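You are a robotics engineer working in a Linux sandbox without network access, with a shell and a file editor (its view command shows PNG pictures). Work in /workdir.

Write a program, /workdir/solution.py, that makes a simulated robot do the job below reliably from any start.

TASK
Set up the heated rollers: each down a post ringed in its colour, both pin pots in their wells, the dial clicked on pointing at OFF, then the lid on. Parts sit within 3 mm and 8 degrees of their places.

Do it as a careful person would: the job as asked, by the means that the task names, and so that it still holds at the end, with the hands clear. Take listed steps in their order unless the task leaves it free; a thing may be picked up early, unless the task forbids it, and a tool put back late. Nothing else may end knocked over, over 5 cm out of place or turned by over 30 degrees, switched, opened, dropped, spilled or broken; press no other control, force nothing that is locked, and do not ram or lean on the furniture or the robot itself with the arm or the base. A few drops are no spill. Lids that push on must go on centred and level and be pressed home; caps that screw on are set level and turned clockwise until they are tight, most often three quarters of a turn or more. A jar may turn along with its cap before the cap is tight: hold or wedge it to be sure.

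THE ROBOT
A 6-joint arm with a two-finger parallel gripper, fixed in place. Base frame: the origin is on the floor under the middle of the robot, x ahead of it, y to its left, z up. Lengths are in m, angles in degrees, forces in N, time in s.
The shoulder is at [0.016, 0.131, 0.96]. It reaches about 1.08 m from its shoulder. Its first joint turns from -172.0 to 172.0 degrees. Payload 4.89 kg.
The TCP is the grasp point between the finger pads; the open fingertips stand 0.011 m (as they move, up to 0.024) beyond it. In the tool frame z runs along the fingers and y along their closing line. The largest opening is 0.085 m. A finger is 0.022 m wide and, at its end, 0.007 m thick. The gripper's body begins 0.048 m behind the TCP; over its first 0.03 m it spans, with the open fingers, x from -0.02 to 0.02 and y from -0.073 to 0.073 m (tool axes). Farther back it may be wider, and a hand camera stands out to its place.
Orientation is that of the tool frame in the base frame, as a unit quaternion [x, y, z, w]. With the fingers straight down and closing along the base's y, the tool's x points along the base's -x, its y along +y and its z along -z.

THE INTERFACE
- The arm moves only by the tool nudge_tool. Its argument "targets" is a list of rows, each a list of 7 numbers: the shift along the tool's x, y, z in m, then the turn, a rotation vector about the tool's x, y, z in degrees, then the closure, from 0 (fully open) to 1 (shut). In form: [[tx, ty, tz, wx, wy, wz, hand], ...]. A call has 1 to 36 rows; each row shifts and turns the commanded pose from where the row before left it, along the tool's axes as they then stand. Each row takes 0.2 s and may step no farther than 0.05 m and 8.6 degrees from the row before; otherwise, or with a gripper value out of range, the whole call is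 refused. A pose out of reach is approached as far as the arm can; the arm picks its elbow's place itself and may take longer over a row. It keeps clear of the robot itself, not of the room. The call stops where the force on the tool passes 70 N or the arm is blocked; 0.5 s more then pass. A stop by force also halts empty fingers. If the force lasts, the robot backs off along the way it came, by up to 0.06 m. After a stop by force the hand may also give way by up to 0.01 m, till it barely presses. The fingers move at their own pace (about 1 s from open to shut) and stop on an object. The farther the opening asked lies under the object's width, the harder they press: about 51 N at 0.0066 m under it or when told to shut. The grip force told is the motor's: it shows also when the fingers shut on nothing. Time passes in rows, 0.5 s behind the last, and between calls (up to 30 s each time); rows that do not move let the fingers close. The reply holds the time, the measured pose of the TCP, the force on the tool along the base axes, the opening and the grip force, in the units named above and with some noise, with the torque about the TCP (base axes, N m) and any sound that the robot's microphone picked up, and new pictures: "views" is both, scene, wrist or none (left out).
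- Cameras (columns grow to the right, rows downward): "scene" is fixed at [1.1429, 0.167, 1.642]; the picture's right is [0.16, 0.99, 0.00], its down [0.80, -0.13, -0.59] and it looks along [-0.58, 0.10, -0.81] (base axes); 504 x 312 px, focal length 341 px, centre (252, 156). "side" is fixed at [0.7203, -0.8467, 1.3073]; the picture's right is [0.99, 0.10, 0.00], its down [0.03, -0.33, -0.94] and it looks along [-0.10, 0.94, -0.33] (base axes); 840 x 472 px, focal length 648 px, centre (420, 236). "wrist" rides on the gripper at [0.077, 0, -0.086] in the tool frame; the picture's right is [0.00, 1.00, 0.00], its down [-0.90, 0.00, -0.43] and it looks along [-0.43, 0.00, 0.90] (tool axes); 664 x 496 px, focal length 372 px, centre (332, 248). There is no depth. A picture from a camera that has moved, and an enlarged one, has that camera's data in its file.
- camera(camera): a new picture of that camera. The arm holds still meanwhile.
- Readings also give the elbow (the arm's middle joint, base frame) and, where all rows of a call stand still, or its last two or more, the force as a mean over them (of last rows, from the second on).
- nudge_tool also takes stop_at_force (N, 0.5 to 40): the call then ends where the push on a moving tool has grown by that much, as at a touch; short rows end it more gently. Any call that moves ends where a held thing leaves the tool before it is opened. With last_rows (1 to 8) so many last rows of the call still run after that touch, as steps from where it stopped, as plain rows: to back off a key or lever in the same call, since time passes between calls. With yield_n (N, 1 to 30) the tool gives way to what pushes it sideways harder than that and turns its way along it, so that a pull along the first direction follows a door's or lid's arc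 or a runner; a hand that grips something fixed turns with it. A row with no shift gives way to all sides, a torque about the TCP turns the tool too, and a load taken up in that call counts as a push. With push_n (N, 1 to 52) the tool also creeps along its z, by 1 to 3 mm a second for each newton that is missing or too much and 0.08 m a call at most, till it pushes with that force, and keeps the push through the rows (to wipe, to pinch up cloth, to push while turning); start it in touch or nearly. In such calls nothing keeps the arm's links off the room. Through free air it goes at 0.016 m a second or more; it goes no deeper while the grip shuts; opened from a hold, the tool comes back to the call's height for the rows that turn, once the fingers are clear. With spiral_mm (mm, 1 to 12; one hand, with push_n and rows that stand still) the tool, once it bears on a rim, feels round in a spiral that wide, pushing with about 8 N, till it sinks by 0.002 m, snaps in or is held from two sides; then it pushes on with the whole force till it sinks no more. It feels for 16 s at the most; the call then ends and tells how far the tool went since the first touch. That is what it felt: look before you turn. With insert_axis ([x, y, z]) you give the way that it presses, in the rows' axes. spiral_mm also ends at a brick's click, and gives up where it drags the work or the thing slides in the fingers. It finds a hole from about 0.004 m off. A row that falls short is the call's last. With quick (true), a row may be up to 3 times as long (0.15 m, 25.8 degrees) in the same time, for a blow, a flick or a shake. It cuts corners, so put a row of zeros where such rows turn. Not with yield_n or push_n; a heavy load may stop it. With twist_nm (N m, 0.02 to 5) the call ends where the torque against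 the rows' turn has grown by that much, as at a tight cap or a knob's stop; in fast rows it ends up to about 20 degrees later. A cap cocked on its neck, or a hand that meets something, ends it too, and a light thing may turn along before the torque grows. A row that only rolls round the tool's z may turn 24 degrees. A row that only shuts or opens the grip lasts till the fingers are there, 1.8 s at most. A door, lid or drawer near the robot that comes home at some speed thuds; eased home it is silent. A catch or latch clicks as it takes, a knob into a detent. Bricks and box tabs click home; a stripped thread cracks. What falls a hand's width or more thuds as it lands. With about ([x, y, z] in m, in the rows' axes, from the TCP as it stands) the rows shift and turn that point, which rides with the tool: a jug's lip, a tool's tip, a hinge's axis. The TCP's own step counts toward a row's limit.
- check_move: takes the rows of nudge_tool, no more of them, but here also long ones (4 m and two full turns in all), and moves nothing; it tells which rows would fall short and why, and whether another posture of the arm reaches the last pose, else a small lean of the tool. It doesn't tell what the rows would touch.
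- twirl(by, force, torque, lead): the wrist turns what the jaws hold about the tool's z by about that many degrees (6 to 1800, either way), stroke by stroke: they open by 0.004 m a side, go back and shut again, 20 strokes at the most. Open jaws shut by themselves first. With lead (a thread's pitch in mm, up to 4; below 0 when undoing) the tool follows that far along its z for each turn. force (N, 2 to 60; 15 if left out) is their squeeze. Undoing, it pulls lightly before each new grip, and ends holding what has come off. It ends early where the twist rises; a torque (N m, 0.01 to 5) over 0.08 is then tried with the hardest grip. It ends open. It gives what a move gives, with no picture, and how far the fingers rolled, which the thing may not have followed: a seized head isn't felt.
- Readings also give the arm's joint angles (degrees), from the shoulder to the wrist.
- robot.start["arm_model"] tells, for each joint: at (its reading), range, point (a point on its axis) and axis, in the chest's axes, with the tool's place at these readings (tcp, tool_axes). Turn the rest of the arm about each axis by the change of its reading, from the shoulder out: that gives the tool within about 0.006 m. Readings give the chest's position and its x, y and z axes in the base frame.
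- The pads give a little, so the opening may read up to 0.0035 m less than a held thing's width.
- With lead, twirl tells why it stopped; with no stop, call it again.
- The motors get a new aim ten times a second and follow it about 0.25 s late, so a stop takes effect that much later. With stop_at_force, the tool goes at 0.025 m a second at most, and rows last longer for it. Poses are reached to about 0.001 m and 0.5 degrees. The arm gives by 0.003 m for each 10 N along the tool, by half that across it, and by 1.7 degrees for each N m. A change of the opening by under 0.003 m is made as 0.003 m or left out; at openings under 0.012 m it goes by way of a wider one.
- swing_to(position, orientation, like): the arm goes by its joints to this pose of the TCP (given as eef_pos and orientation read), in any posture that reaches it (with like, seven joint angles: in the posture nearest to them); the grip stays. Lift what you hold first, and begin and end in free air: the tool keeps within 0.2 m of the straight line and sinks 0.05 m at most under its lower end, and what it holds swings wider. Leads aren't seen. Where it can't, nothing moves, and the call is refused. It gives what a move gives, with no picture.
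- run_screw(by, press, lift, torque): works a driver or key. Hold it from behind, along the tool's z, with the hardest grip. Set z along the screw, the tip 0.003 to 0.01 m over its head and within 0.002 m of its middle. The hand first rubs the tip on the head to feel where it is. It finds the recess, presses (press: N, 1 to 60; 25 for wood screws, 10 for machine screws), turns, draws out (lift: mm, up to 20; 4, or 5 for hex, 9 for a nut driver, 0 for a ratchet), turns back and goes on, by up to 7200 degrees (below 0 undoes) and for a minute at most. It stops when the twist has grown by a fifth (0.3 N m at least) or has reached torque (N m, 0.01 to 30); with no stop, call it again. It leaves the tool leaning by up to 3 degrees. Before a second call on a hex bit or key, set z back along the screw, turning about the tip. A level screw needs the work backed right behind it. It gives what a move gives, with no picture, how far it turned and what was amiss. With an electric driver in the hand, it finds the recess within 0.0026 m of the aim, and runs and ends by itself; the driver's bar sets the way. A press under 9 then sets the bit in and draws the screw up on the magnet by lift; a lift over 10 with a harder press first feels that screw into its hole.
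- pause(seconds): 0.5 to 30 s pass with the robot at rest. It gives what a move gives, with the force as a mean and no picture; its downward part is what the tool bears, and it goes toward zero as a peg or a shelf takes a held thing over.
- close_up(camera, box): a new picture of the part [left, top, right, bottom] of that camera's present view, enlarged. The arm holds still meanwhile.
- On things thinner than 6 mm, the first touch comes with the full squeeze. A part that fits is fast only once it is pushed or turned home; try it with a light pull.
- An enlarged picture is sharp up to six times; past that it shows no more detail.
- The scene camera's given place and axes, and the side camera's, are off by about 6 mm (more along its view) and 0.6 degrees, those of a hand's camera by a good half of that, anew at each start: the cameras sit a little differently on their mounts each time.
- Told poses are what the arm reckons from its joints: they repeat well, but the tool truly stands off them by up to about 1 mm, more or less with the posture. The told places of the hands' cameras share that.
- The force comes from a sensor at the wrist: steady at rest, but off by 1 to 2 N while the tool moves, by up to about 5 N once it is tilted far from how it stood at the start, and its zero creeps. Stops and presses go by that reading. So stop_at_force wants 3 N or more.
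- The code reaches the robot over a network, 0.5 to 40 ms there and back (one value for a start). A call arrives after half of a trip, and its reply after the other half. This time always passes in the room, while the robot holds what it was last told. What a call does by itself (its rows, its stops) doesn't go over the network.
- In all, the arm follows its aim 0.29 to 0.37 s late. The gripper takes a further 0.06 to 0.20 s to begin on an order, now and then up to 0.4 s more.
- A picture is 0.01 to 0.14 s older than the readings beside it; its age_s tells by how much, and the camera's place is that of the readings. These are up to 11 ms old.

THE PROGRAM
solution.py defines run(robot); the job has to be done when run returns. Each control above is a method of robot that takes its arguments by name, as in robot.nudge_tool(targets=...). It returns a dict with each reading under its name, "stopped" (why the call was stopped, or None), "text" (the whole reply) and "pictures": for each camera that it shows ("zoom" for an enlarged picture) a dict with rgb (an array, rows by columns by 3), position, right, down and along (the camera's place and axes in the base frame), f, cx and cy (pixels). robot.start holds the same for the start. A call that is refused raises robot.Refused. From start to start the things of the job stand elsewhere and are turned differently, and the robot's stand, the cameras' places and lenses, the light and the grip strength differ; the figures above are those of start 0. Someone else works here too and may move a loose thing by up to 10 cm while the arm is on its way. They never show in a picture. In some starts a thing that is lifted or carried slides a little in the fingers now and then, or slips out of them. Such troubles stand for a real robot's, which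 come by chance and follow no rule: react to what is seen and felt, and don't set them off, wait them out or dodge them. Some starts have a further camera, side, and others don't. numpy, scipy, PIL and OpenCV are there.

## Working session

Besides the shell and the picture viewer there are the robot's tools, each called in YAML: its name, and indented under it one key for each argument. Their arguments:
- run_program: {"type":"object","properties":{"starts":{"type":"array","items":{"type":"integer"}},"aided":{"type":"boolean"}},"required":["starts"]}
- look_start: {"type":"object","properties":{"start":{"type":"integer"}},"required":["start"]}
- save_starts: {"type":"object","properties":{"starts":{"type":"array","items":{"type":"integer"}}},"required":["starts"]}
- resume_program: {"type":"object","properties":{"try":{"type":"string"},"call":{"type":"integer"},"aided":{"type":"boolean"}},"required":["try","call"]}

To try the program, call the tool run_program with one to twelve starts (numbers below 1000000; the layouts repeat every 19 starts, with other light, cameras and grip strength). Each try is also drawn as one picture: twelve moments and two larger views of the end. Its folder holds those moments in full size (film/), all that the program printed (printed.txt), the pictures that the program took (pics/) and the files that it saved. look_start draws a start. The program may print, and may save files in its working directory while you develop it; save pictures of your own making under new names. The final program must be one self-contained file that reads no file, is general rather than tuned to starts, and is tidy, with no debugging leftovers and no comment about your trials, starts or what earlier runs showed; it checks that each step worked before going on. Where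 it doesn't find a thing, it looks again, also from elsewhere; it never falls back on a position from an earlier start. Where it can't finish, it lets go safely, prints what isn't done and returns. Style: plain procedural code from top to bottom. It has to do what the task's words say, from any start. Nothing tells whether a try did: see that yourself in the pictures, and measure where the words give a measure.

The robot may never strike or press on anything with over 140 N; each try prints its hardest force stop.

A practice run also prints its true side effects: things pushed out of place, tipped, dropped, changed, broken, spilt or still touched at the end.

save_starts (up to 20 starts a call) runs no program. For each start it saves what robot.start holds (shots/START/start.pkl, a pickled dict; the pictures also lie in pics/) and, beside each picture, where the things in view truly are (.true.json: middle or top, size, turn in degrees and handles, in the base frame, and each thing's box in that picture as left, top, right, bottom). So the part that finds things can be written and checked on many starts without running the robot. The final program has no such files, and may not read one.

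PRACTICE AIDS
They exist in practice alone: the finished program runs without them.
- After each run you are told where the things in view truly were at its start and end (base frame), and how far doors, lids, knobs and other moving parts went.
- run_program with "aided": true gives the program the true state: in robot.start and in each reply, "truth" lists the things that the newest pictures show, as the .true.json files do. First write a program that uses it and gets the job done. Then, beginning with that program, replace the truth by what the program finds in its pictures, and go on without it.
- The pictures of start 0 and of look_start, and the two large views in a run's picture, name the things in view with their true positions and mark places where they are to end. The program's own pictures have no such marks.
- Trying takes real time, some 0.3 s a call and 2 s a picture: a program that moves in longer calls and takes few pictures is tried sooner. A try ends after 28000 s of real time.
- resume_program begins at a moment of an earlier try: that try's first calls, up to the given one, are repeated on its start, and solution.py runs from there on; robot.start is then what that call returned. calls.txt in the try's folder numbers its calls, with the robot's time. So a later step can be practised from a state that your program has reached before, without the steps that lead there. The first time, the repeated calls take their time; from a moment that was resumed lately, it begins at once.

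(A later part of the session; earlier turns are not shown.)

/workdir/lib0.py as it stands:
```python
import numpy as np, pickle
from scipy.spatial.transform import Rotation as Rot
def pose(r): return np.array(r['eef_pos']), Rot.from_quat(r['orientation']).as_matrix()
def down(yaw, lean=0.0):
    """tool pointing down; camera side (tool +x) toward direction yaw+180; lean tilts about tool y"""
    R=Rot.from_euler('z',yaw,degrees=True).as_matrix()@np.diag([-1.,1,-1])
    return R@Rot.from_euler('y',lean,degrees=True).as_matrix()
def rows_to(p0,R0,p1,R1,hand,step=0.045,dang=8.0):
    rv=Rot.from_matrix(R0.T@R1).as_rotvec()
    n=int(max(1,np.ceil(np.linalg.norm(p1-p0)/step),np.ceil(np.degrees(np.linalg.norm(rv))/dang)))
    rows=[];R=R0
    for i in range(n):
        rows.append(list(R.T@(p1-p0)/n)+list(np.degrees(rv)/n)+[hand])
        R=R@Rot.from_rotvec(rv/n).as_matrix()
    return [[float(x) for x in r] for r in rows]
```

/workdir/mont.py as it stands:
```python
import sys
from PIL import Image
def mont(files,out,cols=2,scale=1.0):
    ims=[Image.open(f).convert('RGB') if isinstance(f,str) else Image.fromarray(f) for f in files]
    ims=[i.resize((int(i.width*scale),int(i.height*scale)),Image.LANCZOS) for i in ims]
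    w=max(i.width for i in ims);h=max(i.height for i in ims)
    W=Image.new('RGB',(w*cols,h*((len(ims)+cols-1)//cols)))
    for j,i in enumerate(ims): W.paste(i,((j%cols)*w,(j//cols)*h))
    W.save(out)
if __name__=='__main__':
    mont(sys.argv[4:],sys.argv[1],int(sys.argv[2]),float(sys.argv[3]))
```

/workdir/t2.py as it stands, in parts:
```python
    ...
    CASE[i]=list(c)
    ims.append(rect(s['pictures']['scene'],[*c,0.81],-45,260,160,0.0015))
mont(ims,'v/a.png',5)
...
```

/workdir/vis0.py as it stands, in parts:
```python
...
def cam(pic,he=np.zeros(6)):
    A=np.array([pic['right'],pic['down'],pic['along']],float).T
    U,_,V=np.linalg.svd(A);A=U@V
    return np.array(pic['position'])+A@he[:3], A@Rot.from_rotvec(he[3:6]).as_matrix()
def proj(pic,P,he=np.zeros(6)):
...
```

View /workdir/v/a.png

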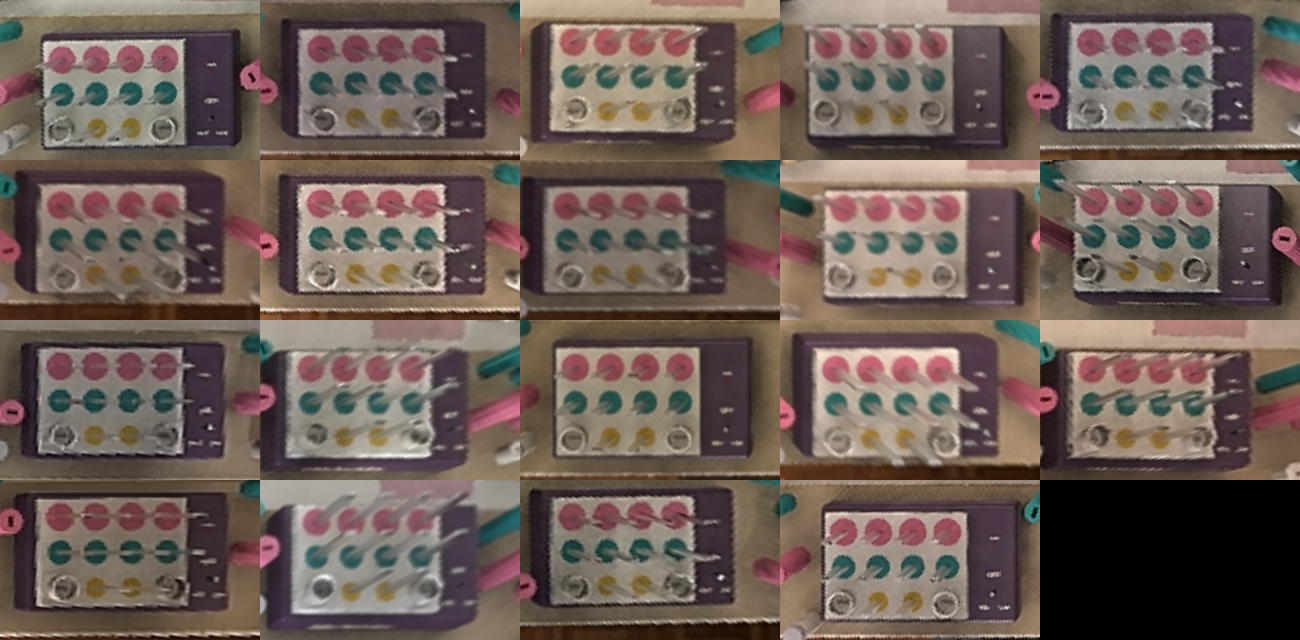

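```bash
cd /workdir; mkdir -p parts; cat > parts/a_head.py <<'E'
"""Set up the heated rollers: rollers on their posts, pin pots in their wells, dial on, lid on.

The hand camera is calibrated on the coloured rings of the case.  Each part is then found,
measured from close by, gripped, looked at in the hand, lowered by touch and checked in its place.
"""
from types import SimpleNamespace

import cv2
import numpy as np
from scipy.optimize import least_squares
from scipy.spatial.transform import Rotation

UP = np.array([0.0, 0.0, 1.0])
CAMERA = np.array([0.077, 0.0, -0.086])      # hand camera in the tool frame
OPEN = 0.085

# The case, in the frame of its deck: x toward the dial, y toward the pink row, z up.
PITCH = 0.052
RINGS = {"pink": [(i * PITCH, PITCH) for i in (-1.5, -0.5, 0.5, 1.5)],
         "teal": [(i * PITCH, 0.0) for i in (-1.5, -0.5, 0.5, 1.5)],
         "yellow": [(i * PITCH, -PITCH) for i in (-0.5, 0.5)]}
RING_RADIUS = {"pink": 0.0208, "teal": 0.0178, "yellow": 0.0148}
WELLS = [(-1.5 * PITCH, -PITCH), (1.5 * PITCH, -PITCH)]
SPINDLE = (0.1445, -0.040)
BOARD_Z = -0.041
PAINT = {"pink": (200, 95, 120), "teal": (35, 125, 115), "yellow": (190, 150, 35),
         "deck": (185, 175, 160), "purple": (75, 55, 75)}


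# ---------------------------------------------------------------- geometry

def turn(vector):
    """Rotation matrix of a rotation vector in radians."""
    return cv2.Rodrigues(np.asarray(vector, float))[0]


def spin(degrees):
    return turn(UP * np.radians(degrees))


def turn_of(R):
    return Rotation.from_matrix(R).as_rotvec()


def unit(v):
    return v / np.linalg.norm(v, axis=-1, keepdims=True)


def heading(v):
    return np.degrees(np.arctan2(v[1], v[0]))


def wrap(angle, period=360.0):
    return (angle + period / 2) % period - period / 2


def facing(yaw, lean=0.0):
    """Tool axes: fingers down, camera looking toward yaw, fingertips swung that way by lean."""
    return spin(yaw) @ np.diag([-1.0, 1.0, -1.0]) @ turn([0, np.radians(lean), 0])


def on_case(S, x, y, z=0.0):
    return S.deck + spin(S.yaw) @ [x, y, z]


def in_case(S, points):
    return (np.asarray(points) - S.deck) @ spin(S.yaw)


E
cat > parts/b_arm.py <<'E'
# ---------------------------------------------------------------- the arm

def chain(S, angles):
    """Points and axes of the joints, and the tool's pose, at these joint angles."""
    model = S.robot.start["arm_model"]
    R, shift = np.array(S.robot.start["chest axes"]).T, np.array(S.robot.start["chest position"])
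    points, axes = [], []
    for angle, at, point, axis in zip(angles, model["at"], model["point"], model["axis"]):
        points.append(R @ point + shift)
        axes.append(R @ axis)
        R = R @ turn(np.multiply(axis, np.radians(angle - at)))
        shift = points[-1] - R @ point
    return np.array(points), np.array(axes), R @ model["tcp"] + shift, R @ np.array(model["tool_axes"]).T


def split_turn(S, p, R):
    """An orientation as the swing of the fingers from straight down, and a yaw within the wrist's range."""
    axis = np.cross(-UP, R[:, 2])
    swing = axis / (np.linalg.norm(axis) + 1e-12) * np.arccos(np.clip(-R[2, 2], -1, 1))
    out = p - 0.24 * R[:, 2] - S.base
    azimuth = heading(out) - np.degrees(np.arcsin(min(1.0, 0.133 / np.hypot(*out[:2]))))
    return swing, azimuth + wrap(heading(-(turn(-swing) @ R)[:, 0]) - azimuth), azimuth


def posture(S, p, R):
    """The joints' points with the tool at this pose, or None if it is out of comfortable reach."""
    _, yaw, azimuth = split_turn(S, p, R)
    low, high = np.array(S.robot.start["arm_model"]["range"]).T
    angles = np.array([azimuth, 30.0, 0.0, 70.0, 100.0, 90.0, azimuth - yaw])
    for _ in range(25):
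        points, axes, tcp, tool = chain(S, angles)
        miss = np.r_[p - tcp, 0.2 * turn_of(R @ tool.T)]
        if np.linalg.norm(miss) < 0.001:
            inside = (np.minimum(angles - low, high - angles) > 12) | (low == high)
            return points if inside.all() and 20 < angles[5] < 160 else None
        J = np.vstack([np.cross(axes, tcp - points).T, 0.2 * axes.T])
        step = np.degrees(J.T @ np.linalg.solve(J @ J.T + 1e-5 * np.eye(6), miss))
        angles = angles + step * min(1.0, 25 / np.abs(step).max())
    return None


def note(S, reply):
    S.reply = reply
    S.p, S.R = np.array(reply["eef_pos"]), Rotation.from_quat(reply["orientation"]).as_matrix()
    return reply["stopped"]


def nudge(S, rows, **options):
    """Run rows of six numbers with the present grip; tell why they were stopped, if they were."""
    for first in range(0, len(rows), 36):
        targets = [[float(v) for v in row] + [S.closure] for row in rows[first:first + 36]]
        if note(S, S.robot.nudge_tool(targets=targets, **options)):
            break
    return S.reply["stopped"]


def move(S, *poses, step=0.045, settle=1, **options):
    """Go in straight lines through the poses (p, R), turning the way that the wrist's range allows."""
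    rows, p, R = [], S.p, S.R
    for goal, axes in poses:
        (swing0, yaw0, _), (swing1, yaw1, _), start = split_turn(S, p, R), split_turn(S, goal, axes), p
        angle = np.hypot(yaw1 - yaw0, np.degrees(np.linalg.norm(swing1 - swing0))) + 1e-9
        count = int(np.ceil(max(np.linalg.norm(goal - p) / step, angle / 7.5)))
        for t in np.arange(1, count + 1) / count:
            p1, R1 = start + t * (goal - start), turn(swing0 + t * (swing1 - swing0)) @ facing(yaw0 + t * (yaw1 - yaw0))
            rows.append(np.r_[R.T @ (p1 - p), np.degrees(turn_of(R.T @ R1))])
            p, R = p1, R1
    return nudge(S, rows + [np.zeros(6)] * settle, **options)


def travel(S, p, R, **options):
    """Go up to the travelling height, across, and down to this pose."""
    height = max(S.safe_z, min(S.p[2], p[2]))
    lift, drop = np.r_[S.p[:2], max(S.p[2], height)], np.r_[p[:2], max(p[2], height)]
    poses = [(lift, S.R)] * int(lift[2] > S.p[2] + 0.005) + [(drop, R)] + [(p, R)] * int(drop[2] > p[2])
    return move(S, *poses, **options)


def set_jaws(S, opening):
    S.closure = float(np.clip(1 - opening / OPEN, 0, 1))
    nudge(S, [np.zeros(6)])


E
cat > parts/c_pic.py <<'E'
# ---------------------------------------------------------------- pictures

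def as_view(picture, mount=np.zeros(6)):
    """A picture with its camera's pose, corrected by the error of the mount, and its colours in Lab."""
    told = Rotation.from_matrix(np.array([picture["right"], picture["down"], picture["along"]]).T).as_matrix()
    rgb = picture["rgb"].astype(np.float32)
    return SimpleNamespace(at=np.array(picture["position"]) + told @ mount[:3], axes=told @ turn(mount[3:]),
                           f=picture["f"], centre=np.array([picture["cx"], picture["cy"]]),
                           rgb=rgb, lab=cv2.cvtColor(rgb / 255, cv2.COLOR_RGB2Lab))


def project(view, points, mount=np.zeros(6)):
    local = (points - view.at - view.axes @ mount[:3]) @ view.axes @ turn(mount[3:])
    return local[..., :2] / np.maximum(local[..., 2:], 1e-3) * view.f + view.centre


def sample(image, pixels):
    """The image at these pixels; NaN outside it."""
    pixels = np.clip(pixels - 0.5, -9, 9999).astype(np.float32)
    flat = pixels.reshape(len(pixels), -1, 2)
    values = cv2.remap(image, flat[..., 0], flat[..., 1], cv2.INTER_LINEAR, borderValue=(np.nan,) * 4)
    return values.reshape(pixels.shape[:-1] + image.shape[2:])


def plane(centre, yaw, half, cell):
    """A level square grid of points; columns run along yaw, rows 90 degrees to the left of it."""
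    ticks = np.arange(-round(half / cell), round(half / cell) + 1) * cell
    x, y = np.meshgrid(ticks, ticks)
    return centre + np.dstack([x, y, 0 * x]) @ spin(yaw).T


def circle(radius, count=60):
    """Points of a circle about the origin, and their outward directions."""
    angles = np.linspace(0, 2 * np.pi, count, endpoint=False)
    out = np.c_[np.cos(angles), np.sin(angles), 0 * angles]
    return radius * out, out


def find_edges(view, points, outward, reach, weights=None):
    """The strongest edge within reach of each point: its pixel, its normal in the picture and its height.

    With weights, only a fall of that mix of L, a and b counts; without, any change of colour does.
    """
    steps = np.linspace(-reach, reach, 33)
    pixels = project(view, points[:, None] + steps[:, None] * outward[:, None])
    profile = cv2.GaussianBlur(sample(view.lab, pixels), (5, 1), 0)
    change = profile[:, :-4] - profile[:, 4:]
    change = np.linalg.norm(change * [0.7, 1, 1], axis=2) if weights is None else (change * np.atleast_2d(weights)[:, None]).sum(2)
    change = np.nan_to_num(change)
    rows, best = np.arange(len(points)), np.clip(change.argmax(1), 1, change.shape[1] - 2)
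    left, peak, right = (change[rows, best + k] for k in (-1, 0, 1))
    t = (best + 2 + np.clip(0.5 * (left - right) / np.minimum(left - 2 * peak + right, -1e-6), -0.5, 0.5)) / 32
    found = pixels[:, 0] + t[:, None] * (pixels[:, -1] - pixels[:, 0])
    return found, np.where(peak >= np.maximum(left, right), peak, 0.0)


def edge_normals(view, points, along):
    tangent = unit(project(view, points + 1e-4 * along) - project(view, points))
    return np.c_[tangent[:, 1], -tangent[:, 0]]


def snap(S, point=None, half=0.0):
    """A picture from the hand camera: the whole view, or enlarged to half a width around a point."""
    if point is None:
        return as_view(S.robot.camera(camera="wrist")["pictures"]["wrist"], S.mount)
    whole = S.robot.start["pictures"]["wrist"]
    size = np.array(whole["rgb"].shape[1::-1])
    local = (S.R.T @ (point - S.p) - CAMERA) @ S.lens
    box = np.minimum(size * half * whole["f"] / np.linalg.norm(local) / size[1], size / 2)
    middle = np.clip(local[:2] / local[2] * whole["f"] + [whole["cx"], whole["cy"]], box, size - box)
    reply = S.robot.close_up(camera="wrist", box=[int(round(v)) for v in np.r_[middle - box, middle + box]])
    return as_view(reply["pictures"]["zoom"], S.mount)


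def look_from(S, target, distance, yaw, lean=20.0):
    """Bring the hand camera to look at a point, as near to this yaw and lean as the arm's reach allows."""
    for back in np.arange(0, 50, 7.0):
        for turned in (0, 30, -30, 60, -60, 90, -90):
            R = facing(yaw + turned, lean)
            sight = R @ [-0.3, 0, 0.954]
            sight = unit(sight + np.tan(np.radians(back)) * unit((target - S.base) * [1, 1, 0]) * 0.6)
            p = target - distance * sight - R @ CAMERA
            if posture(S, p, R) is not None:
                return not travel(S, p, R)
    return False


E
cat > parts/d_case.py <<'E'
# ---------------------------------------------------------------- the case

def lab_of(rgb):
    return cv2.cvtColor(np.float32([[rgb]]) / 255, cv2.COLOR_RGB2Lab)[0, 0]


def match_case(view, centre, half, heights, yaws, cell):
    """Score, deck centre and yaw of the best match of the case's colours in a view."""
    grid = plane(np.zeros(3), 0, 0.17, cell)
    pattern = np.zeros(grid.shape, np.float32) + lab_of(PAINT["purple"])
    pattern[(abs(grid[..., 0]) < 0.106) & (abs(grid[..., 1]) < 0.079)] = lab_of(PAINT["deck"])
    for colour, places in RINGS.items():
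        for place in places:
            pattern[np.linalg.norm(grid[..., :2] - place, axis=2) < RING_RADIUS[colour]] = lab_of(PAINT[colour])
    rows, columns = abs(grid[:, 0, 1]) < 0.088, grid[0, :, 0] > -0.115
    pattern, corner = pattern[rows][:, columns] * np.float32([0.4, 1, 1]), grid[rows][:, columns][0, 0]
    best = (0.0, None, None)
    for z in heights:
        for yaw in yaws:
            ground = plane(np.r_[centre[:2], z], yaw, half, cell)
            image = sample(view.lab, project(view, ground))
            image = np.where(np.isnan(image), np.float32([50, 5, 10]), image) * np.float32([0.4, 1, 1])
            image += np.random.default_rng(0).normal(0, 0.3, image.shape[:2] + (1,)).astype(np.float32)
            _, score, _, (x, y) = cv2.minMaxLoc(cv2.matchTemplate(image, pattern, cv2.TM_CCOEFF_NORMED))
            if score > best[0]:
                best = (score, ground[y, x] - spin(yaw) @ corner, yaw)
    return best


def find_case(S):
    """Rough pose of the case from the room's cameras, or else from a sweep of the hand camera."""
    level = S.base[2] - 0.15
    sweep = [None] + [heading(S.p - S.base) + k for k in (0, 45, -45, 90, -90)]
    for azimuth in sweep:
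        if azimuth is None:
            views = [as_view(S.robot.start["pictures"][name]) for name in ("scene", "wrist")]
        else:
            look_from(S, np.r_[(S.base + spin(azimuth) @ [0.62, 0, 0])[:2], level], 0.45, azimuth)
            views = [snap(S), as_view(S.robot.camera(camera="scene")["pictures"]["scene"])]
        for view in views:
            score, deck, yaw = match_case(view, S.base, 1.1, [level], range(0, 360, 10), 0.005)
            if score < 0.45:
                continue
            look_from(S, deck, 0.33, yaw + 90)
            score, deck, yaw = match_case(snap(S), deck, 0.3, deck[2] + np.arange(-0.06, 0.061, 0.012),
                                          yaw + np.arange(-10, 11, 2), 0.0025)
            if score > 0.65:
                S.deck, S.yaw = deck, yaw
                return True
    return False


def calibrate(S):
    """Fit the pose of the case and the error of the camera's mount to the rings, seen from all round."""
    views = []
    for yaw, lean in ((90, 25), (90, -15), (135, 0), (225, 0), (45, 0), (-45, 0)):
        if look_from(S, S.deck, 0.27, S.yaw + yaw, lean):
            views.append(snap(S))
    points, outward, weights = [], [], []
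    for colour, places in RINGS.items():
        for place in places:
            rim, out = circle(RING_RADIUS[colour], 48)
            points.append(rim + [*place, 0])
            outward.append(out)
            weights.append(np.tile(unit((lab_of(PAINT[colour]) - lab_of(PAINT["deck"])) * [0.2, 1, 1]), (48, 1)))
    points, outward, weights = np.vstack(points), np.vstack(outward), np.vstack(weights)
    x = np.r_[np.zeros(6), S.deck, np.radians(S.yaw)]
    doubt = np.r_[[0.003] * 3, [0.007] * 3]

    def placed(x):
        return x[6:9] + points @ turn(UP * x[9]).T

    for reach in (0.012, 0.008, 0.005, 0.003, 0.002, 0.002):
        seen = []
        for view in views:
            moved = SimpleNamespace(**{**vars(view), "at": view.at + view.axes @ x[:3], "axes": view.axes @ turn(x[3:6])})
            out = outward @ turn(UP * x[9]).T
            found, height = find_edges(moved, placed(x), out, reach, weights)
            seen.append((view, found, edge_normals(moved, placed(x), np.cross(UP, out)), height > 0.4 * np.percentile(height, 75)))

        def misses(x):
            return np.concatenate([((project(view, placed(x), x[:6]) - found) * normal).sum(1)[good]
                                   for view, found, normal, good in seen] + [x[:6] / doubt])

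        fit = least_squares(misses, x, loss="cauchy", f_scale=reach * 250, x_scale=np.r_[doubt, doubt[:4]])
        x = fit.x
    print("calib", len(views), len(fit.fun), np.median(abs(fit.fun)), np.round(x[:3] * 1000, 2), np.degrees(x[3:6]).round(2), x[6:9].round(4), np.degrees(x[9]).round(2))  # DEV
    if len(views) < 4 or np.median(abs(fit.fun)) > 0.6:
        return False
    S.mount, S.deck, S.yaw = x[:6], x[6:9], np.degrees(x[9])
    S.safe_z = S.deck[2] + 0.16
    return True


E
cat > parts/z_state.py <<'E'
def new_state(robot):
    S = SimpleNamespace(robot=robot, closure=0.0, mount=np.zeros(6))
    note(S, robot.start)
    S.base = chain(S, robot.start["joint angles"])[0][0]
    S.lens = S.R.T @ as_view(robot.start["pictures"]["wrist"]).axes
    S.safe_z = S.p[2]
    return S


E
cat > /tmp/survey.py <<'E'
import pickle
def run(robot):
    S=new_state(robot)
    print(find_case(S),S.deck,S.yaw)
    print(calibrate(S))
    out=[]
    def keep(v): 
        v=SimpleNamespace(**vars(v)); v.rgb=v.rgb.astype(np.uint8); del v.lab
        out.append((vars(v),S.p,S.R)); 
    for x,y in ((-0.3,0.03),(0.03,0.1),(0.3,0.03),(0.3,0.15)):
        look_from(S,on_case(S,x,y,BOARD_Z),0.38,S.yaw+90); keep(snap(S))
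    T=robot.start['truth']
    for t in T:
        if t.get('tilt',0)>20 and 'roller' in t['name']:
            c=np.array(t['centre'])
            for yaw,lean in ((90,15),(20,-5),(160,-5)):
                print(look_from(S,c,0.30,S.yaw+yaw,lean)); keep(snap(S,c,0.11))
    pickle.dump((out,S.deck,S.yaw,S.mount),open('survey.pkl','wb'))
E
cat parts/a_head.py parts/b_arm.py parts/c_pic.py parts/d_case.py parts/z_state.py /tmp/survey.py > solution.py
cat > t3.py <<'E'
import pickle,json,time
from solution import *
C=json.load(open('cases.json'))
for i in range(19):
    s=pickle.load(open(f'shots/{i}/start.pkl','rb'))
    S=new_state(SimpleNamespace(start=s))
    t=time.time();o=[]
    for n in ('scene','wrist'):
        sc,d,y=match_case(as_view(s['pictures'][n]),S.base,1.1,[0.81],range(0,360,10),0.005)
        o.append((round(sc,2),np.round((d[:2]-np.array(C[str(i)])+[.021,-.021])*1000).tolist(),y))
    print(i,o,round(time.time()-t,1), posture(S,S.p,S.R) is not None)
E
python3 t3.py
```

```text
0 [(0.78, [-9.0, -22.0], 320), (0.62, [-1.0, -4.0], 310)] 2.6 True
1 [(0.74, [-1.0, -6.0], 320), (0.5, [0.0, -0.0], 310)] 2.6 True
2 [(0.77, [-8.0, 8.0], 310), (0.57, [-1.0, 8.0], 310)] 2.6 True
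3 [(0.73, [-12.0, 8.0], 310), (0.7, [-2.0, 4.0], 310)] 2.6 True
4 [(0.74, [-7.0, 16.0], 310), (0.71, [-1.0, 2.0], 310)] 2.7 True
5 [(0.72, [7.0, -1.0], 320), (0.64, [4.0, 5.0], 310)] 2.9 True
6 [(0.74, [7.0, 2.0], 310), (0.58, [-0.0, 2.0], 310)] 2.9 True
7 [(0.73, [-12.0, 13.0], 320), (0.4, [419.0, -308.0], 100)] 2.7 True
8 [(0.78, [2.0, -9.0], 310), (0.71, [-4.0, 6.0], 310)] 2.4 True
9 [(0.73, [-4.0, 5.0], 310), (0.33, [228.0, 558.0], 180)] 2.4 True
10 [(0.75, [-0.0, 2.0], 310), (0.57, [-3.0, 5.0], 310)] 2.5 True
11 [(0.72, [-17.0, 9.0], 310), (0.33, [341.0, -93.0], 180)] 2.4 True
12 [(0.79, [-2.0, 0.0], 320), (0.67, [-9.0, -2.0], 310)] 2.5 True
13 [(0.73, [-8.0, 3.0], 310), (0.68, [-1.0, 3.0], 310)] 2.5 True
14 [(0.75, [-18.0, 2.0], 310), (0.44, [6.0, -10.0], 310)] 2.7 True
15 [(0.73, [12.0, 2.0], 320), (0.67, [-2.0, -5.0], 310)] 2.6 True
16 [(0.7, [-0.0, 4.0], 320), (0.46, [6.0, 2.0], 310)] 2.6 True
17 [(0.75, [5.0, 19.0], 320), (0.55, [4.0, -1.0], 310)] 2.7 True
18 [(0.77, [2.0, -16.0], 320), (0.36, [400.0, 70.0], 40)] 2.5 True
```

run_program:
  starts: [2,3,6,7,14,15,17,12]
  aided: true

```text
start 2: the program ran to its end; ended at 49 s after 28 calls; force stops 0; side effects: none; picture: runs/004_start2/film.png
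truly, at the start (base frame, m): large roller middle [0.565, 0.214, 0.799], turned -80.0 degrees; large roller middle [0.625, 0.18, 0.799], turned -85.0 degrees; large roller middle [0.801, 0.237, 0.778], turned 131.0 degrees; large roller middle [0.301, 0.554, 0.799], turned 106.0 degrees; medium roller middle [0.34, 0.592, 0.799], turned 135.0 degrees; medium roller middle [0.271, 0.609, 0.799], turned 137.0 degrees; medium roller middle [0.625, 0.279, 0.799], turned -60.0 degrees; medium roller middle [0.675, 0.229, 0.799], turned 40.0 degrees; small roller middle [0.181, 0.471, 0.799], turned -10.0 degrees; small roller middle [0.721, 0.147, 0.799], turned -27.0 degrees; pin pot middle [0.221, 0.439, 0.79], turned -117.0 degrees; pin pot middle [0.592, 0.063, 0.79], turned -62.0 degrees; roller lid middle [0.12, 0.681, 0.817], turned 130.0 degrees; heat dial middle [0.576, 0.13, 0.776], turned -95.0 degrees; roller case middle [0.433, 0.377, 0.811], turned -45.0 degrees; face brush head middle [0.781, 0.448, 0.874], turned to 0.0 degrees (shut 0.0, open 360.0)
truly, at the end (base frame, m): large roller middle [0.565, 0.214, 0.799], turned -80.0 degrees; large roller middle [0.625, 0.18, 0.799], turned -85.0 degrees; large roller middle [0.801, 0.237, 0.778], turned 131.0 degrees; large roller middle [0.301, 0.554, 0.799], turned 106.0 degrees; medium roller middle [0.34, 0.592, 0.799], turned 135.0 degrees; medium roller middle [0.271, 0.609, 0.799], turned 137.0 degrees; medium roller middle [0.625, 0.279, 0.799], turned -60.0 degrees; medium roller middle [0.675, 0.229, 0.799], turned 40.0 degrees; small roller middle [0.181, 0.471, 0.799], turned -10.0 degrees; small roller middle [0.721, 0.147, 0.799], turned -27.0 degrees; pin pot middle [0.221, 0.439,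 0.79], turned -117.0 degrees; pin pot middle [0.592, 0.063, 0.79], turned -62.0 degrees; roller lid middle [0.12, 0.681, 0.817], turned 130.0 degrees; heat dial middle [0.576, 0.13, 0.776], turned -95.0 degrees; glass cleaner trigger middle [1.022, 0.173, 0.925], turned to -0.0 degrees (shut 0.0, open 22.0); colour swatch tile middle [0.866, 0.202, 0.764], turned -45.0 degrees
truly, parts that move: face brush head turns from 0 (shut) to 360 (open) degrees: 0 at the start, 0 to 0 on the way, 0 at the end; mask pump slides from 0 (shut) to 11 (open) mm: -0 at the start, -0 to -0 on the way, -0 at the end; soap pump slides from 0 (shut) to 11 (open) mm: -0 at the start, -0 to -0 on the way, -0 at the end; glass cleaner trigger turns from 0 (shut) to 22 (open) degrees: -0 at the start, -0 to -0 on the way, -0 at the end
True [0.41126903 0.3991141  0.81      ] 314
calib 6 2556 0.1693125839015121 [-1.83 -2.83  4.88] [-0.28 -0.05 -0.18] [0.4115 0.3963 0.8098] 315.24
True
True
True
True

start 3: the program ran to its end; ended at 52 s after 28 calls; force stops 0; side effects: none; picture: runs/004_start3/film.png
truly, at the start (base frame, m): large roller middle [0.699, 0.275, 0.799], turned 151.0 degrees; large roller middle [0.767, 0.251, 0.799], turned -85.0 degrees; large roller middle [0.907, 0.232, 0.799], turned -91.0 degrees; large roller middle [0.43, 0.588, 0.799], turned -35.0 degrees; medium roller middle [0.492, 0.673, 0.799], turned -53.0 degrees; medium roller middle [0.354, 0.603, 0.799], turned -42.0 degrees; medium roller middle [0.841, 0.38, 0.778], turned 155.0 degrees; medium roller middle [0.824, 0.282, 0.799], turned -127.0 degrees; small roller middle [0.298, 0.595, 0.799], turned 28.0 degrees; small roller middle [0.827, 0.17, 0.799], turned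 -18.0 degrees; pin pot middle [0.346, 0.528, 0.79], turned -39.0 degrees; pin pot middle [0.771, 0.091, 0.79], turned 161.0 degrees; roller lid middle [0.243, 0.78, 0.817], turned 136.0 degrees; heat dial middle [0.719, 0.182, 0.776], turned 179.0 degrees
truly, at the end (base frame, m): large roller middle [0.699, 0.275, 0.799], turned 151.0 degrees; large roller middle [0.767, 0.251, 0.799], turned -85.0 degrees; large roller middle [0.907, 0.232, 0.799], turned -91.0 degrees; large roller middle [0.43, 0.588, 0.799], turned -35.0 degrees; medium roller middle [0.492, 0.673, 0.799], turned -53.0 degrees; medium roller middle [0.354, 0.603, 0.799], turned -42.0 degrees; medium roller middle [0.841, 0.38, 0.778], turned 155.0 degrees; medium roller middle [0.824, 0.282, 0.799], turned -127.0 degrees; small roller middle [0.298, 0.595, 0.799], turned 28.0 degrees; small roller middle [0.827, 0.17, 0.799], turned -18.0 degrees; pin pot middle [0.346, 0.528, 0.79], turned -39.0 degrees; pin pot middle [0.771, 0.091, 0.79], turned 161.0 degrees; roller lid middle [0.243, 0.78, 0.817], turned 136.0 degrees; heat dial middle [0.719, 0.182, 0.776], turned 179.0 degrees; face brush head middle [0.922, 0.519, 0.874], turned to 0.0 degrees (shut 0.0, open 360.0); mask spatula middle [0.897, 0.361, 0.763], turned -45.0 degrees
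truly, parts that move: palette lid turns from 0 (shut) to 115 (open) degrees: -0 at the start, -0 to -0 on the way, -0 at the end; face brush head turns from 0 (shut) to 360 (open) degrees: 0 at the start, 0 to 0 on the way, 0 at the end; mask pump slides from 0 (shut) to 11 (open) mm: -0 at the start, -0 to -0 on the way, -0 at the end; face brush button slides from 0 (shut) to 2 (open) mm: -0 at the start, -0 to -0 on the way, -0 at the end
True [0.55405342 0.46759255 0.8099    ] 316
calib 6 2574 0.2404292089080461 [0.44 1.68 1.45] [ 0.26 -0.1   0.22] [0.5541 0.4691 0.8098] 314.83
True
True
True
True

start 6: the program ran to its end; ended at 55 s after 28 calls; force stops 0; side effects: none; picture: runs/004_start6/film.png
truly, at the start (base frame, m): large roller middle [0.674, 0.204, 0.799], turned 34.0 degrees; large roller middle [0.743, 0.149, 0.799], turned -52.0 degrees; large roller middle [0.899, 0.223, 0.783], turned -43.0 degrees; large roller middle [0.394, 0.482, 0.799], turned -35.0 degrees; medium roller middle [0.406, 0.562, 0.799], turned 59.0 degrees; medium roller middle [0.345, 0.531, 0.799], turned 0.0 degrees; medium roller middle [0.747, 0.258, 0.799], turned -22.0 degrees; medium roller middle [0.781, 0.194, 0.799], turned 40.0 degrees; small roller middle [0.295, 0.482, 0.799], turned 10.0 degrees; small roller middle [0.82, 0.081, 0.799], turned 43.0 degrees; pin pot middle [0.3, 0.415, 0.79], turned -144.0 degrees; pin pot middle [0.771, 0.035, 0.79], turned -38.0 degrees; roller lid middle [0.243, 0.628, 0.817], turned 45.0 degrees; heat dial middle [0.645, 0.13, 0.776], turned -140.0 degrees; roller case middle [0.539, 0.341, 0.811], turned -45.0 degrees
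truly, at the end (base frame, m): large roller middle [0.674, 0.204, 0.799], turned 34.0 degrees; large roller middle [0.743, 0.149, 0.799], turned -52.0 degrees; large roller middle [0.899, 0.223, 0.783], turned -43.0 degrees; large roller middle [0.394, 0.482, 0.799], turned -35.0 degrees; medium roller middle [0.406, 0.562, 0.799], turned 59.0 degrees; medium roller middle [0.345, 0.531, 0.799], turned 0.0 degrees; medium roller middle [0.747, 0.258, 0.799], turned -22.0 degrees; medium roller middle [0.781, 0.194, 0.799], turned 40.0 degrees; small roller middle [0.295, 0.482, 0.799], turned 10.0 degrees; small roller middle [0.82, 0.081, 0.799], turned 43.0 degrees; pin pot middle [0.3, 0.415, 0.79], turned -144.0 degrees; pin pot middle [0.771, 0.035, 0.79], turned -38.0 degrees; roller lid middle [0.243, 0.628, 0.817], turned 45.0 degrees; heat dial middle [0.645, 0.13, 0.776], turned -140.0 degrees; mask spatula middle [0.862, 0.256, 0.763], turned -45.0 degrees; colour swatch tile middle [0.972, 0.166, 0.764], turned -45.0 degrees
truly, parts that move: face brush head turns from 0 (shut) to 360 (open) degrees: 0 at the start, 0 to 0 on the way, 0 at the end; face brush button slides from 0 (shut) to 2 (open) mm: -0 at the start, -0 to -0 on the way, -0 at the end; mask pump slides from 0 (shut) to 11 (open) mm: -0 at the start, -0 to -0 on the way, -0 at the end
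True [0.51411699 0.36365069 0.8101    ] 316
calib 6 2557 0.17964512019904139 [-3.14  2.38  1.96] [ 0.08 -0.08  0.02] [0.5173 0.3625 0.8096] 314.93
True
True
True
True

start 7: the program ran to its end; ended at 49 s after 28 calls; force stops 0; side effects: none; picture: runs/004_start7/film.png
truly, at the start (base frame, m): large roller middle [0.689, 0.218, 0.799], turned 116.0 degrees; large roller middle [0.794, 0.192, 0.799], turned -155.0 degrees; large roller middle [0.941, 0.273, 0.782], turned -48.0 degrees; large roller middle [0.43, 0.517, 0.799], turned -35.0 degrees; medium roller middle [0.45, 0.61, 0.799], turned -131.0 degrees; medium roller middle [0.38, 0.567, 0.799], turned 0.0 degrees; medium roller middle [0.784, 0.312, 0.799], turned -50.0 degrees; medium roller middle [0.84, 0.264, 0.799], turned 61.0 degrees; small roller middle [0.331, 0.517, 0.799], turned 10.0 degrees; small roller middle [0.857, 0.156, 0.799], turned -4.0 degrees; pin pot middle [0.372, 0.437, 0.79], turned 155.0 degrees; pin pot middle [0.76, 0.046, 0.79], turned -162.0 degrees; roller lid middle [0.278, 0.663, 0.817], turned 45.0 degrees; heat dial middle [0.717, 0.13, 0.776], turned -95.0 degrees
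truly, at the end (base frame, m): large roller middle [0.689, 0.218, 0.799], turned 116.0 degrees; large roller middle [0.794, 0.192, 0.799], turned -155.0 degrees; large roller middle [0.941, 0.273, 0.782], turned -48.0 degrees; large roller middle [0.43, 0.517, 0.799], turned -35.0 degrees; medium roller middle [0.45, 0.61, 0.799], turned -131.0 degrees; medium roller middle [0.38, 0.567, 0.799], turned 0.0 degrees; medium roller middle [0.784, 0.312, 0.799], turned -50.0 degrees; medium roller middle [0.84, 0.264, 0.799], turned 61.0 degrees; small roller middle [0.331, 0.517, 0.799], turned 10.0 degrees; small roller middle [0.857, 0.156, 0.799], turned -4.0 degrees; pin pot middle [0.372, 0.437, 0.79], turned 155.0 degrees; pin pot middle [0.76, 0.046, 0.79], turned -162.0 degrees; roller lid middle [0.278, 0.663, 0.817], turned 45.0 degrees; heat dial middle [0.717, 0.13, 0.776], turned -95.0 degrees; face brush head middle [0.922, 0.448, 0.874], turned to 0.0 degrees (shut 0.0, open 360.0); mask spatula middle [0.897, 0.291, 0.763], turned -45.0 degrees
truly, parts that move: face brush head turns from 0 (shut) to 360 (open) degrees: 0 at the start, 0 to 0 on the way, 0 at the end; face brush button slides from 0 (shut) to 2 (open) mm: -0 at the start, -0 to -0 on the way, -0 at the end; mask pump slides from 0 (shut) to 11 (open) mm: -0 at the start, -0 to -0 on the way, -0 at the end
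True [0.55433344 0.39839663 0.8099    ] 314
calib 6 2555 0.25799706213225393 [-0.59  0.35  0.73] [ 0.06 -0.06 -0.18] [0.5541 0.3974 0.8096] 314.99
True
True
True
True

start 14: the program ran to its end; ended at 58 s after 28 calls; force stops 0; side effects: none; picture: runs/004_start14/film.png
truly, at the start (base frame, m): large roller middle [0.823, 0.265, 0.799], turned -20.0 degrees; large roller middle [0.873, 0.215, 0.799], turned -85.0 degrees; large roller middle [1.06, 0.263, 0.778], turned -48.0 degrees; large roller middle [0.536, 0.553, 0.799], turned -35.0 degrees; medium roller middle [0.585, 0.602, 0.799], turned -110.0 degrees; medium roller middle [0.499, 0.591, 0.799], turned 48.0 degrees; medium roller middle [0.869, 0.296, 0.799], turned 59.0 degrees; medium roller middle [0.944, 0.196, 0.799], turned 116.0 degrees; small roller middle [0.412, 0.557, 0.799], turned -112.0 degrees; small roller middle [0.941, 0.131, 0.799], turned -69.0 degrees; pin pot middle [0.486, 0.503, 0.79], turned -45.0 degrees; pin pot middle [0.883, 0.1, 0.79], turned -59.0 degrees; roller lid middle [0.384, 0.698, 0.817], turned 45.0 degrees; heat dial middle [0.788, 0.176, 0.776], turned 173.0 degrees
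truly, at the end (base frame, m): large roller middle [0.823, 0.265, 0.799], turned -20.0 degrees; large roller middle [0.873, 0.215, 0.799], turned -85.0 degrees; large roller middle [1.06, 0.263, 0.778], turned -48.0 degrees; large roller middle [0.536, 0.553, 0.799], turned -35.0 degrees; medium roller middle [0.585, 0.602, 0.799], turned -110.0 degrees; medium roller middle [0.499, 0.591, 0.799], turned 48.0 degrees; medium roller middle [0.869, 0.296, 0.799], turned 59.0 degrees; medium roller middle [0.944, 0.196, 0.799], turned 116.0 degrees; small roller middle [0.412, 0.557, 0.799], turned -112.0 degrees; small roller middle [0.941, 0.131, 0.799], turned -69.0 degrees; pin pot middle [0.486, 0.503, 0.79], turned -45.0 degrees; pin pot middle [0.883, 0.1, 0.79], turned -59.0 degrees; roller lid middle [0.384, 0.698, 0.817], turned 45.0 degrees; heat dial middle [0.788, 0.176, 0.776], turned 173.0 degrees; mask spatula middle [1.003, 0.326, 0.763], turned -45.0 degrees; colour swatch tile middle [1.114, 0.237, 0.764], turned -45.0 degrees
truly, parts that move: palette lid turns from 0 (shut) to 115 (open) degrees: -0 at the start, -0 to -0 on the way, -0 at the end; face brush head turns from 0 (shut) to 360 (open) degrees: 0 at the start, 0 to 0 on the way, 0 at the end; face brush button slides from 0 (shut) to 2 (open) mm: -0 at the start, -0 to -0 on the way, -0 at the end
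True [0.66056705 0.43691937 0.8101    ] 314
calib 6 2543 0.15902182629448097 [-1.68 -5.22 -3.2 ] [-0.16  0.41 -0.12] [0.6586 0.4322 0.8094] 315.02
True
True
True
True

start 15: the program ran to its end; ended at 52 s after 28 calls; force stops 0; side effects: none; picture: runs/004_start15/film.png
truly, at the start (base frame, m): large roller middle [0.682, 0.265, 0.799], turned -20.0 degrees; large roller middle [0.732, 0.215, 0.799], turned -85.0 degrees; large roller middle [0.83, 0.215, 0.799], turned 25.0 degrees; large roller middle [0.433, 0.583, 0.799], turned -132.0 degrees; medium roller middle [0.505, 0.64, 0.785], turned -32.0 degrees; medium roller middle [0.381, 0.657, 0.799], turned -98.0 degrees; medium roller middle [0.762, 0.326, 0.799], turned 31.0 degrees; medium roller middle [0.805, 0.296, 0.799], turned -96.0 degrees; small roller middle [0.295, 0.553, 0.799], turned 10.0 degrees; small roller middle [0.801, 0.173, 0.799], turned -115.0 degrees; pin pot middle [0.33, 0.512, 0.79], turned 109.0 degrees; pin pot middle [0.738, 0.091, 0.79], turned 125.0 degrees; roller lid middle [0.243, 0.698, 0.817], turned 45.0 degrees; heat dial middle [0.643, 0.154, 0.776], turned 106.0 degrees; roller case middle [0.539, 0.412, 0.811], turned -45.0 degrees; craft board middle [0.506, 0.435, 0.764], turned -45.0 degrees
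truly, at the end (base frame, m): large roller middle [0.682, 0.265, 0.799], turned -20.0 degrees; large roller middle [0.732, 0.215, 0.799], turned -85.0 degrees; large roller middle [0.83, 0.215, 0.799], turned 25.0 degrees; large roller middle [0.433, 0.583, 0.799], turned -132.0 degrees; medium roller middle [0.505, 0.64, 0.785], turned -32.0 degrees; medium roller middle [0.381, 0.657, 0.799], turned -98.0 degrees; medium roller middle [0.762, 0.326, 0.799], turned 31.0 degrees; medium roller middle [0.805, 0.296, 0.799], turned -96.0 degrees; small roller middle [0.295, 0.553, 0.799], turned 10.0 degrees; small roller middle [0.801, 0.173, 0.799], turned -115.0 degrees; pin pot middle [0.33, 0.512, 0.79], turned 109.0 degrees; pin pot middle [0.738, 0.091, 0.79], turned 125.0 degrees; roller lid middle [0.243, 0.698, 0.817], turned 45.0 degrees; heat dial middle [0.643, 0.154, 0.776], turned 106.0 degrees; kabuki brush middle [0.64, 0.675, 0.799], turned -135.0 degrees; palette lid middle [0.5, 0.698, 0.773], turned to -0.0 degrees (shut 0.0, open 115.0)
truly, parts that move: face brush head turns from 0 (shut) to 360 (open) degrees: 0 at the start, 0 to 0 on the way, 0 at the end; face brush button slides from 0 (shut) to 2 (open) mm: -0 at the start, -0 to -0 on the way, -0 at the end; palette lid turns from 0 (shut) to 115 (open) degrees: -0 at the start, -0 to -0 on the way, -0 at the end
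True [0.52074705 0.43299346 0.8099    ] 316
calib 6 2570 0.1493623768394287 [ 1.16  1.76 -2.29] [ 0.21  0.24 -0.07] [0.5184 0.4334 0.8094] 315.1
True
True
True
True

start 17: the program ran to its end; ended at 56 s after 28 calls; force stops 0; side effects: none; picture: runs/004_start17/film.png
truly, at the start (base frame, m): large roller middle [0.67, 0.077, 0.799], turned 4.0 degrees; large roller middle [0.734, 0.051, 0.799], turned 47.0 degrees; large roller middle [0.856, 0.073, 0.799], turned 171.0 degrees; large roller middle [0.37, 0.378, 0.799], turned -27.0 degrees; medium roller middle [0.463, 0.536, 0.788], turned -12.0 degrees; medium roller middle [0.308, 0.434, 0.799], turned -169.0 degrees; medium roller middle [0.77, 0.19, 0.799], turned -101.0 degrees; medium roller middle [0.759, 0.12, 0.799], turned -120.0 degrees; small roller middle [0.234, 0.422, 0.799], turned 43.0 degrees; small roller middle [0.786, -0.018, 0.799], turned 78.0 degrees; pin pot middle [0.308, 0.351, 0.79], turned -128.0 degrees; pin pot middle [0.733, -0.06, 0.79], turned 16.0 degrees; roller lid middle [0.234, 0.576, 0.817], turned 136.0 degrees; heat dial middle [0.653, 0.001, 0.776], turned 126.0 degrees; roller case middle [0.539, 0.27, 0.811], turned -45.0 degrees
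truly, at the end (base frame, m): large roller middle [0.67, 0.077, 0.799], turned 4.0 degrees; large roller middle [0.734, 0.051, 0.799], turned 47.0 degrees; large roller middle [0.856, 0.073, 0.799], turned 171.0 degrees; large roller middle [0.37, 0.378, 0.799], turned -27.0 degrees; medium roller middle [0.463, 0.536, 0.788], turned -12.0 degrees; medium roller middle [0.308, 0.434, 0.799], turned -169.0 degrees; medium roller middle [0.77, 0.19, 0.799], turned -101.0 degrees; medium roller middle [0.759, 0.12, 0.799], turned -120.0 degrees; small roller middle [0.234, 0.422, 0.799], turned 43.0 degrees; small roller middle [0.786, -0.018, 0.799], turned 78.0 degrees; pin pot middle [0.308, 0.351, 0.79], turned -128.0 degrees; pin pot middle [0.733, -0.06, 0.79], turned 16.0 degrees; roller lid middle [0.234, 0.576, 0.817], turned 136.0 degrees; heat dial middle [0.653, 0.001, 0.776], turned 126.0 degrees; palette lid middle [0.5, 0.557, 0.773], turned to -0.0 degrees (shut 0.0, open 115.0); eyeshadow palette middle [0.501, 0.557, 0.764], turned -34.0 degrees
truly, parts that move: face brush head turns from 0 (shut) to 360 (open) degrees: 0 at the start, 0 to 0 on the way, 0 at the end; face brush button slides from 0 (shut) to 2 (open) mm: -0 at the start, -0 to -0 on the way, -0 at the end; palette lid turns from 0 (shut) to 115 (open) degrees: -0 at the start, -0 to -0 on the way, -0 at the end
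True [0.51868475 0.29248842 0.798     ] 314
calib 6 2555 0.140071784349578 [ 1.39  0.05 -4.58] [ 0.08 -0.18 -0.23] [0.5182 0.291  0.8093] 315.17
True
True
True
True

start 12: the program ran to its end; ended at 50 s after 28 calls; force stops 0; side effects: none; picture: runs/004_start12/film.png
truly, at the start (base frame, m): large roller middle [0.766, 0.261, 0.799], turned -46.0 degrees; large roller middle [0.85, 0.243, 0.799], turned 100.0 degrees; large roller middle [0.973, 0.269, 0.799], turned -93.0 degrees; large roller middle [0.5, 0.588, 0.799], turned -35.0 degrees; medium roller middle [0.568, 0.67, 0.799], turned 5.0 degrees; medium roller middle [0.451, 0.638, 0.799], turned 0.0 degrees; medium roller middle [0.896, 0.431, 0.776], turned -49.0 degrees; medium roller middle [0.915, 0.331, 0.799], turned -91.0 degrees; small roller middle [0.401, 0.588, 0.799], turned 10.0 degrees; small roller middle [0.903, 0.156, 0.799], turned 92.0 degrees; pin pot middle [0.451, 0.539, 0.79], turned -45.0 degrees; pin pot middle [0.809, 0.118, 0.79], turned 143.0 degrees; roller lid middle [0.329, 0.758, 0.817], turned -28.0 degrees; heat dial middle [0.765, 0.167, 0.776], turned -96.0 degrees; craft board middle [0.612, 0.47, 0.764], turned -45.0 degrees; roller case middle [0.645, 0.447, 0.811], turned -45.0 degrees
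truly, at the end (base frame, m): large roller middle [0.766, 0.261, 0.799], turned -46.0 degrees; large roller middle [0.85, 0.243, 0.799], turned 100.0 degrees; large roller middle [0.973, 0.269, 0.799], turned -93.0 degrees; large roller middle [0.5, 0.588, 0.799], turned -35.0 degrees; medium roller middle [0.568, 0.67, 0.799], turned 5.0 degrees; medium roller middle [0.451, 0.638, 0.799], turned 0.0 degrees; medium roller middle [0.896, 0.431, 0.776], turned -49.0 degrees; medium roller middle [0.915, 0.331, 0.799], turned -91.0 degrees; small roller middle [0.401, 0.588, 0.799], turned 10.0 degrees; small roller middle [0.903, 0.156, 0.799], turned 92.0 degrees; pin pot middle [0.451, 0.539, 0.79], turned -45.0 degrees; pin pot middle [0.809, 0.118, 0.79], turned 143.0 degrees; roller lid middle [0.329, 0.758, 0.817], turned -28.0 degrees; heat dial middle [0.765, 0.167, 0.776], turned -96.0 degrees; face brush head middle [0.993, 0.519, 0.874], turned to 0.0 degrees (shut 0.0, open 360.0); face brush button middle [0.994, 0.521, 0.832], slid to -0.0 (shut 0.0, open 0.002)
truly, parts that move: palette lid turns from 0 (shut) to 115 (open) degrees: -0 at the start, -0 to -0 on the way, -0 at the end; face brush head turns from 0 (shut) to 360 (open) degrees: 0 at the start, 0 to 0 on the way, 0 at the end; face brush button slides from 0 (shut) to 2 (open) mm: -0 at the start, -0 to -0 on the way, -0 at the end
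True [0.6275645  0.46986166 0.8101    ] 316
calib 6 2543 0.19327357463924838 [ 3.01 -2.56 -5.07] [-0.37  0.14 -0.03] [0.6234 0.4687 0.81  ] 315.14
True
True
True
True
```

```bash
cd /workdir
cat > t4.py <<'E'
import pickle
from mont import mont
ims=[]
for s in (2,3,6,7,14,15,17,12):
    out=pickle.load(open(f'runs/004_start{s}/survey.pkl','rb'))[0]
    ims+= [o[0]['rgb'] for o in out[4:6]]
mont(ims,'v/a.png',4,0.55)
ims=[]
for s in (14,17):
    out=pickle.load(open(f'runs/004_start{s}/survey.pkl','rb'))[0]
    ims+= [out[k][0]['rgb'] for k in (0,2)]
mont(ims,'v/b.png',2,1)
E
python3 t4.py
```

```text
(no output)
```

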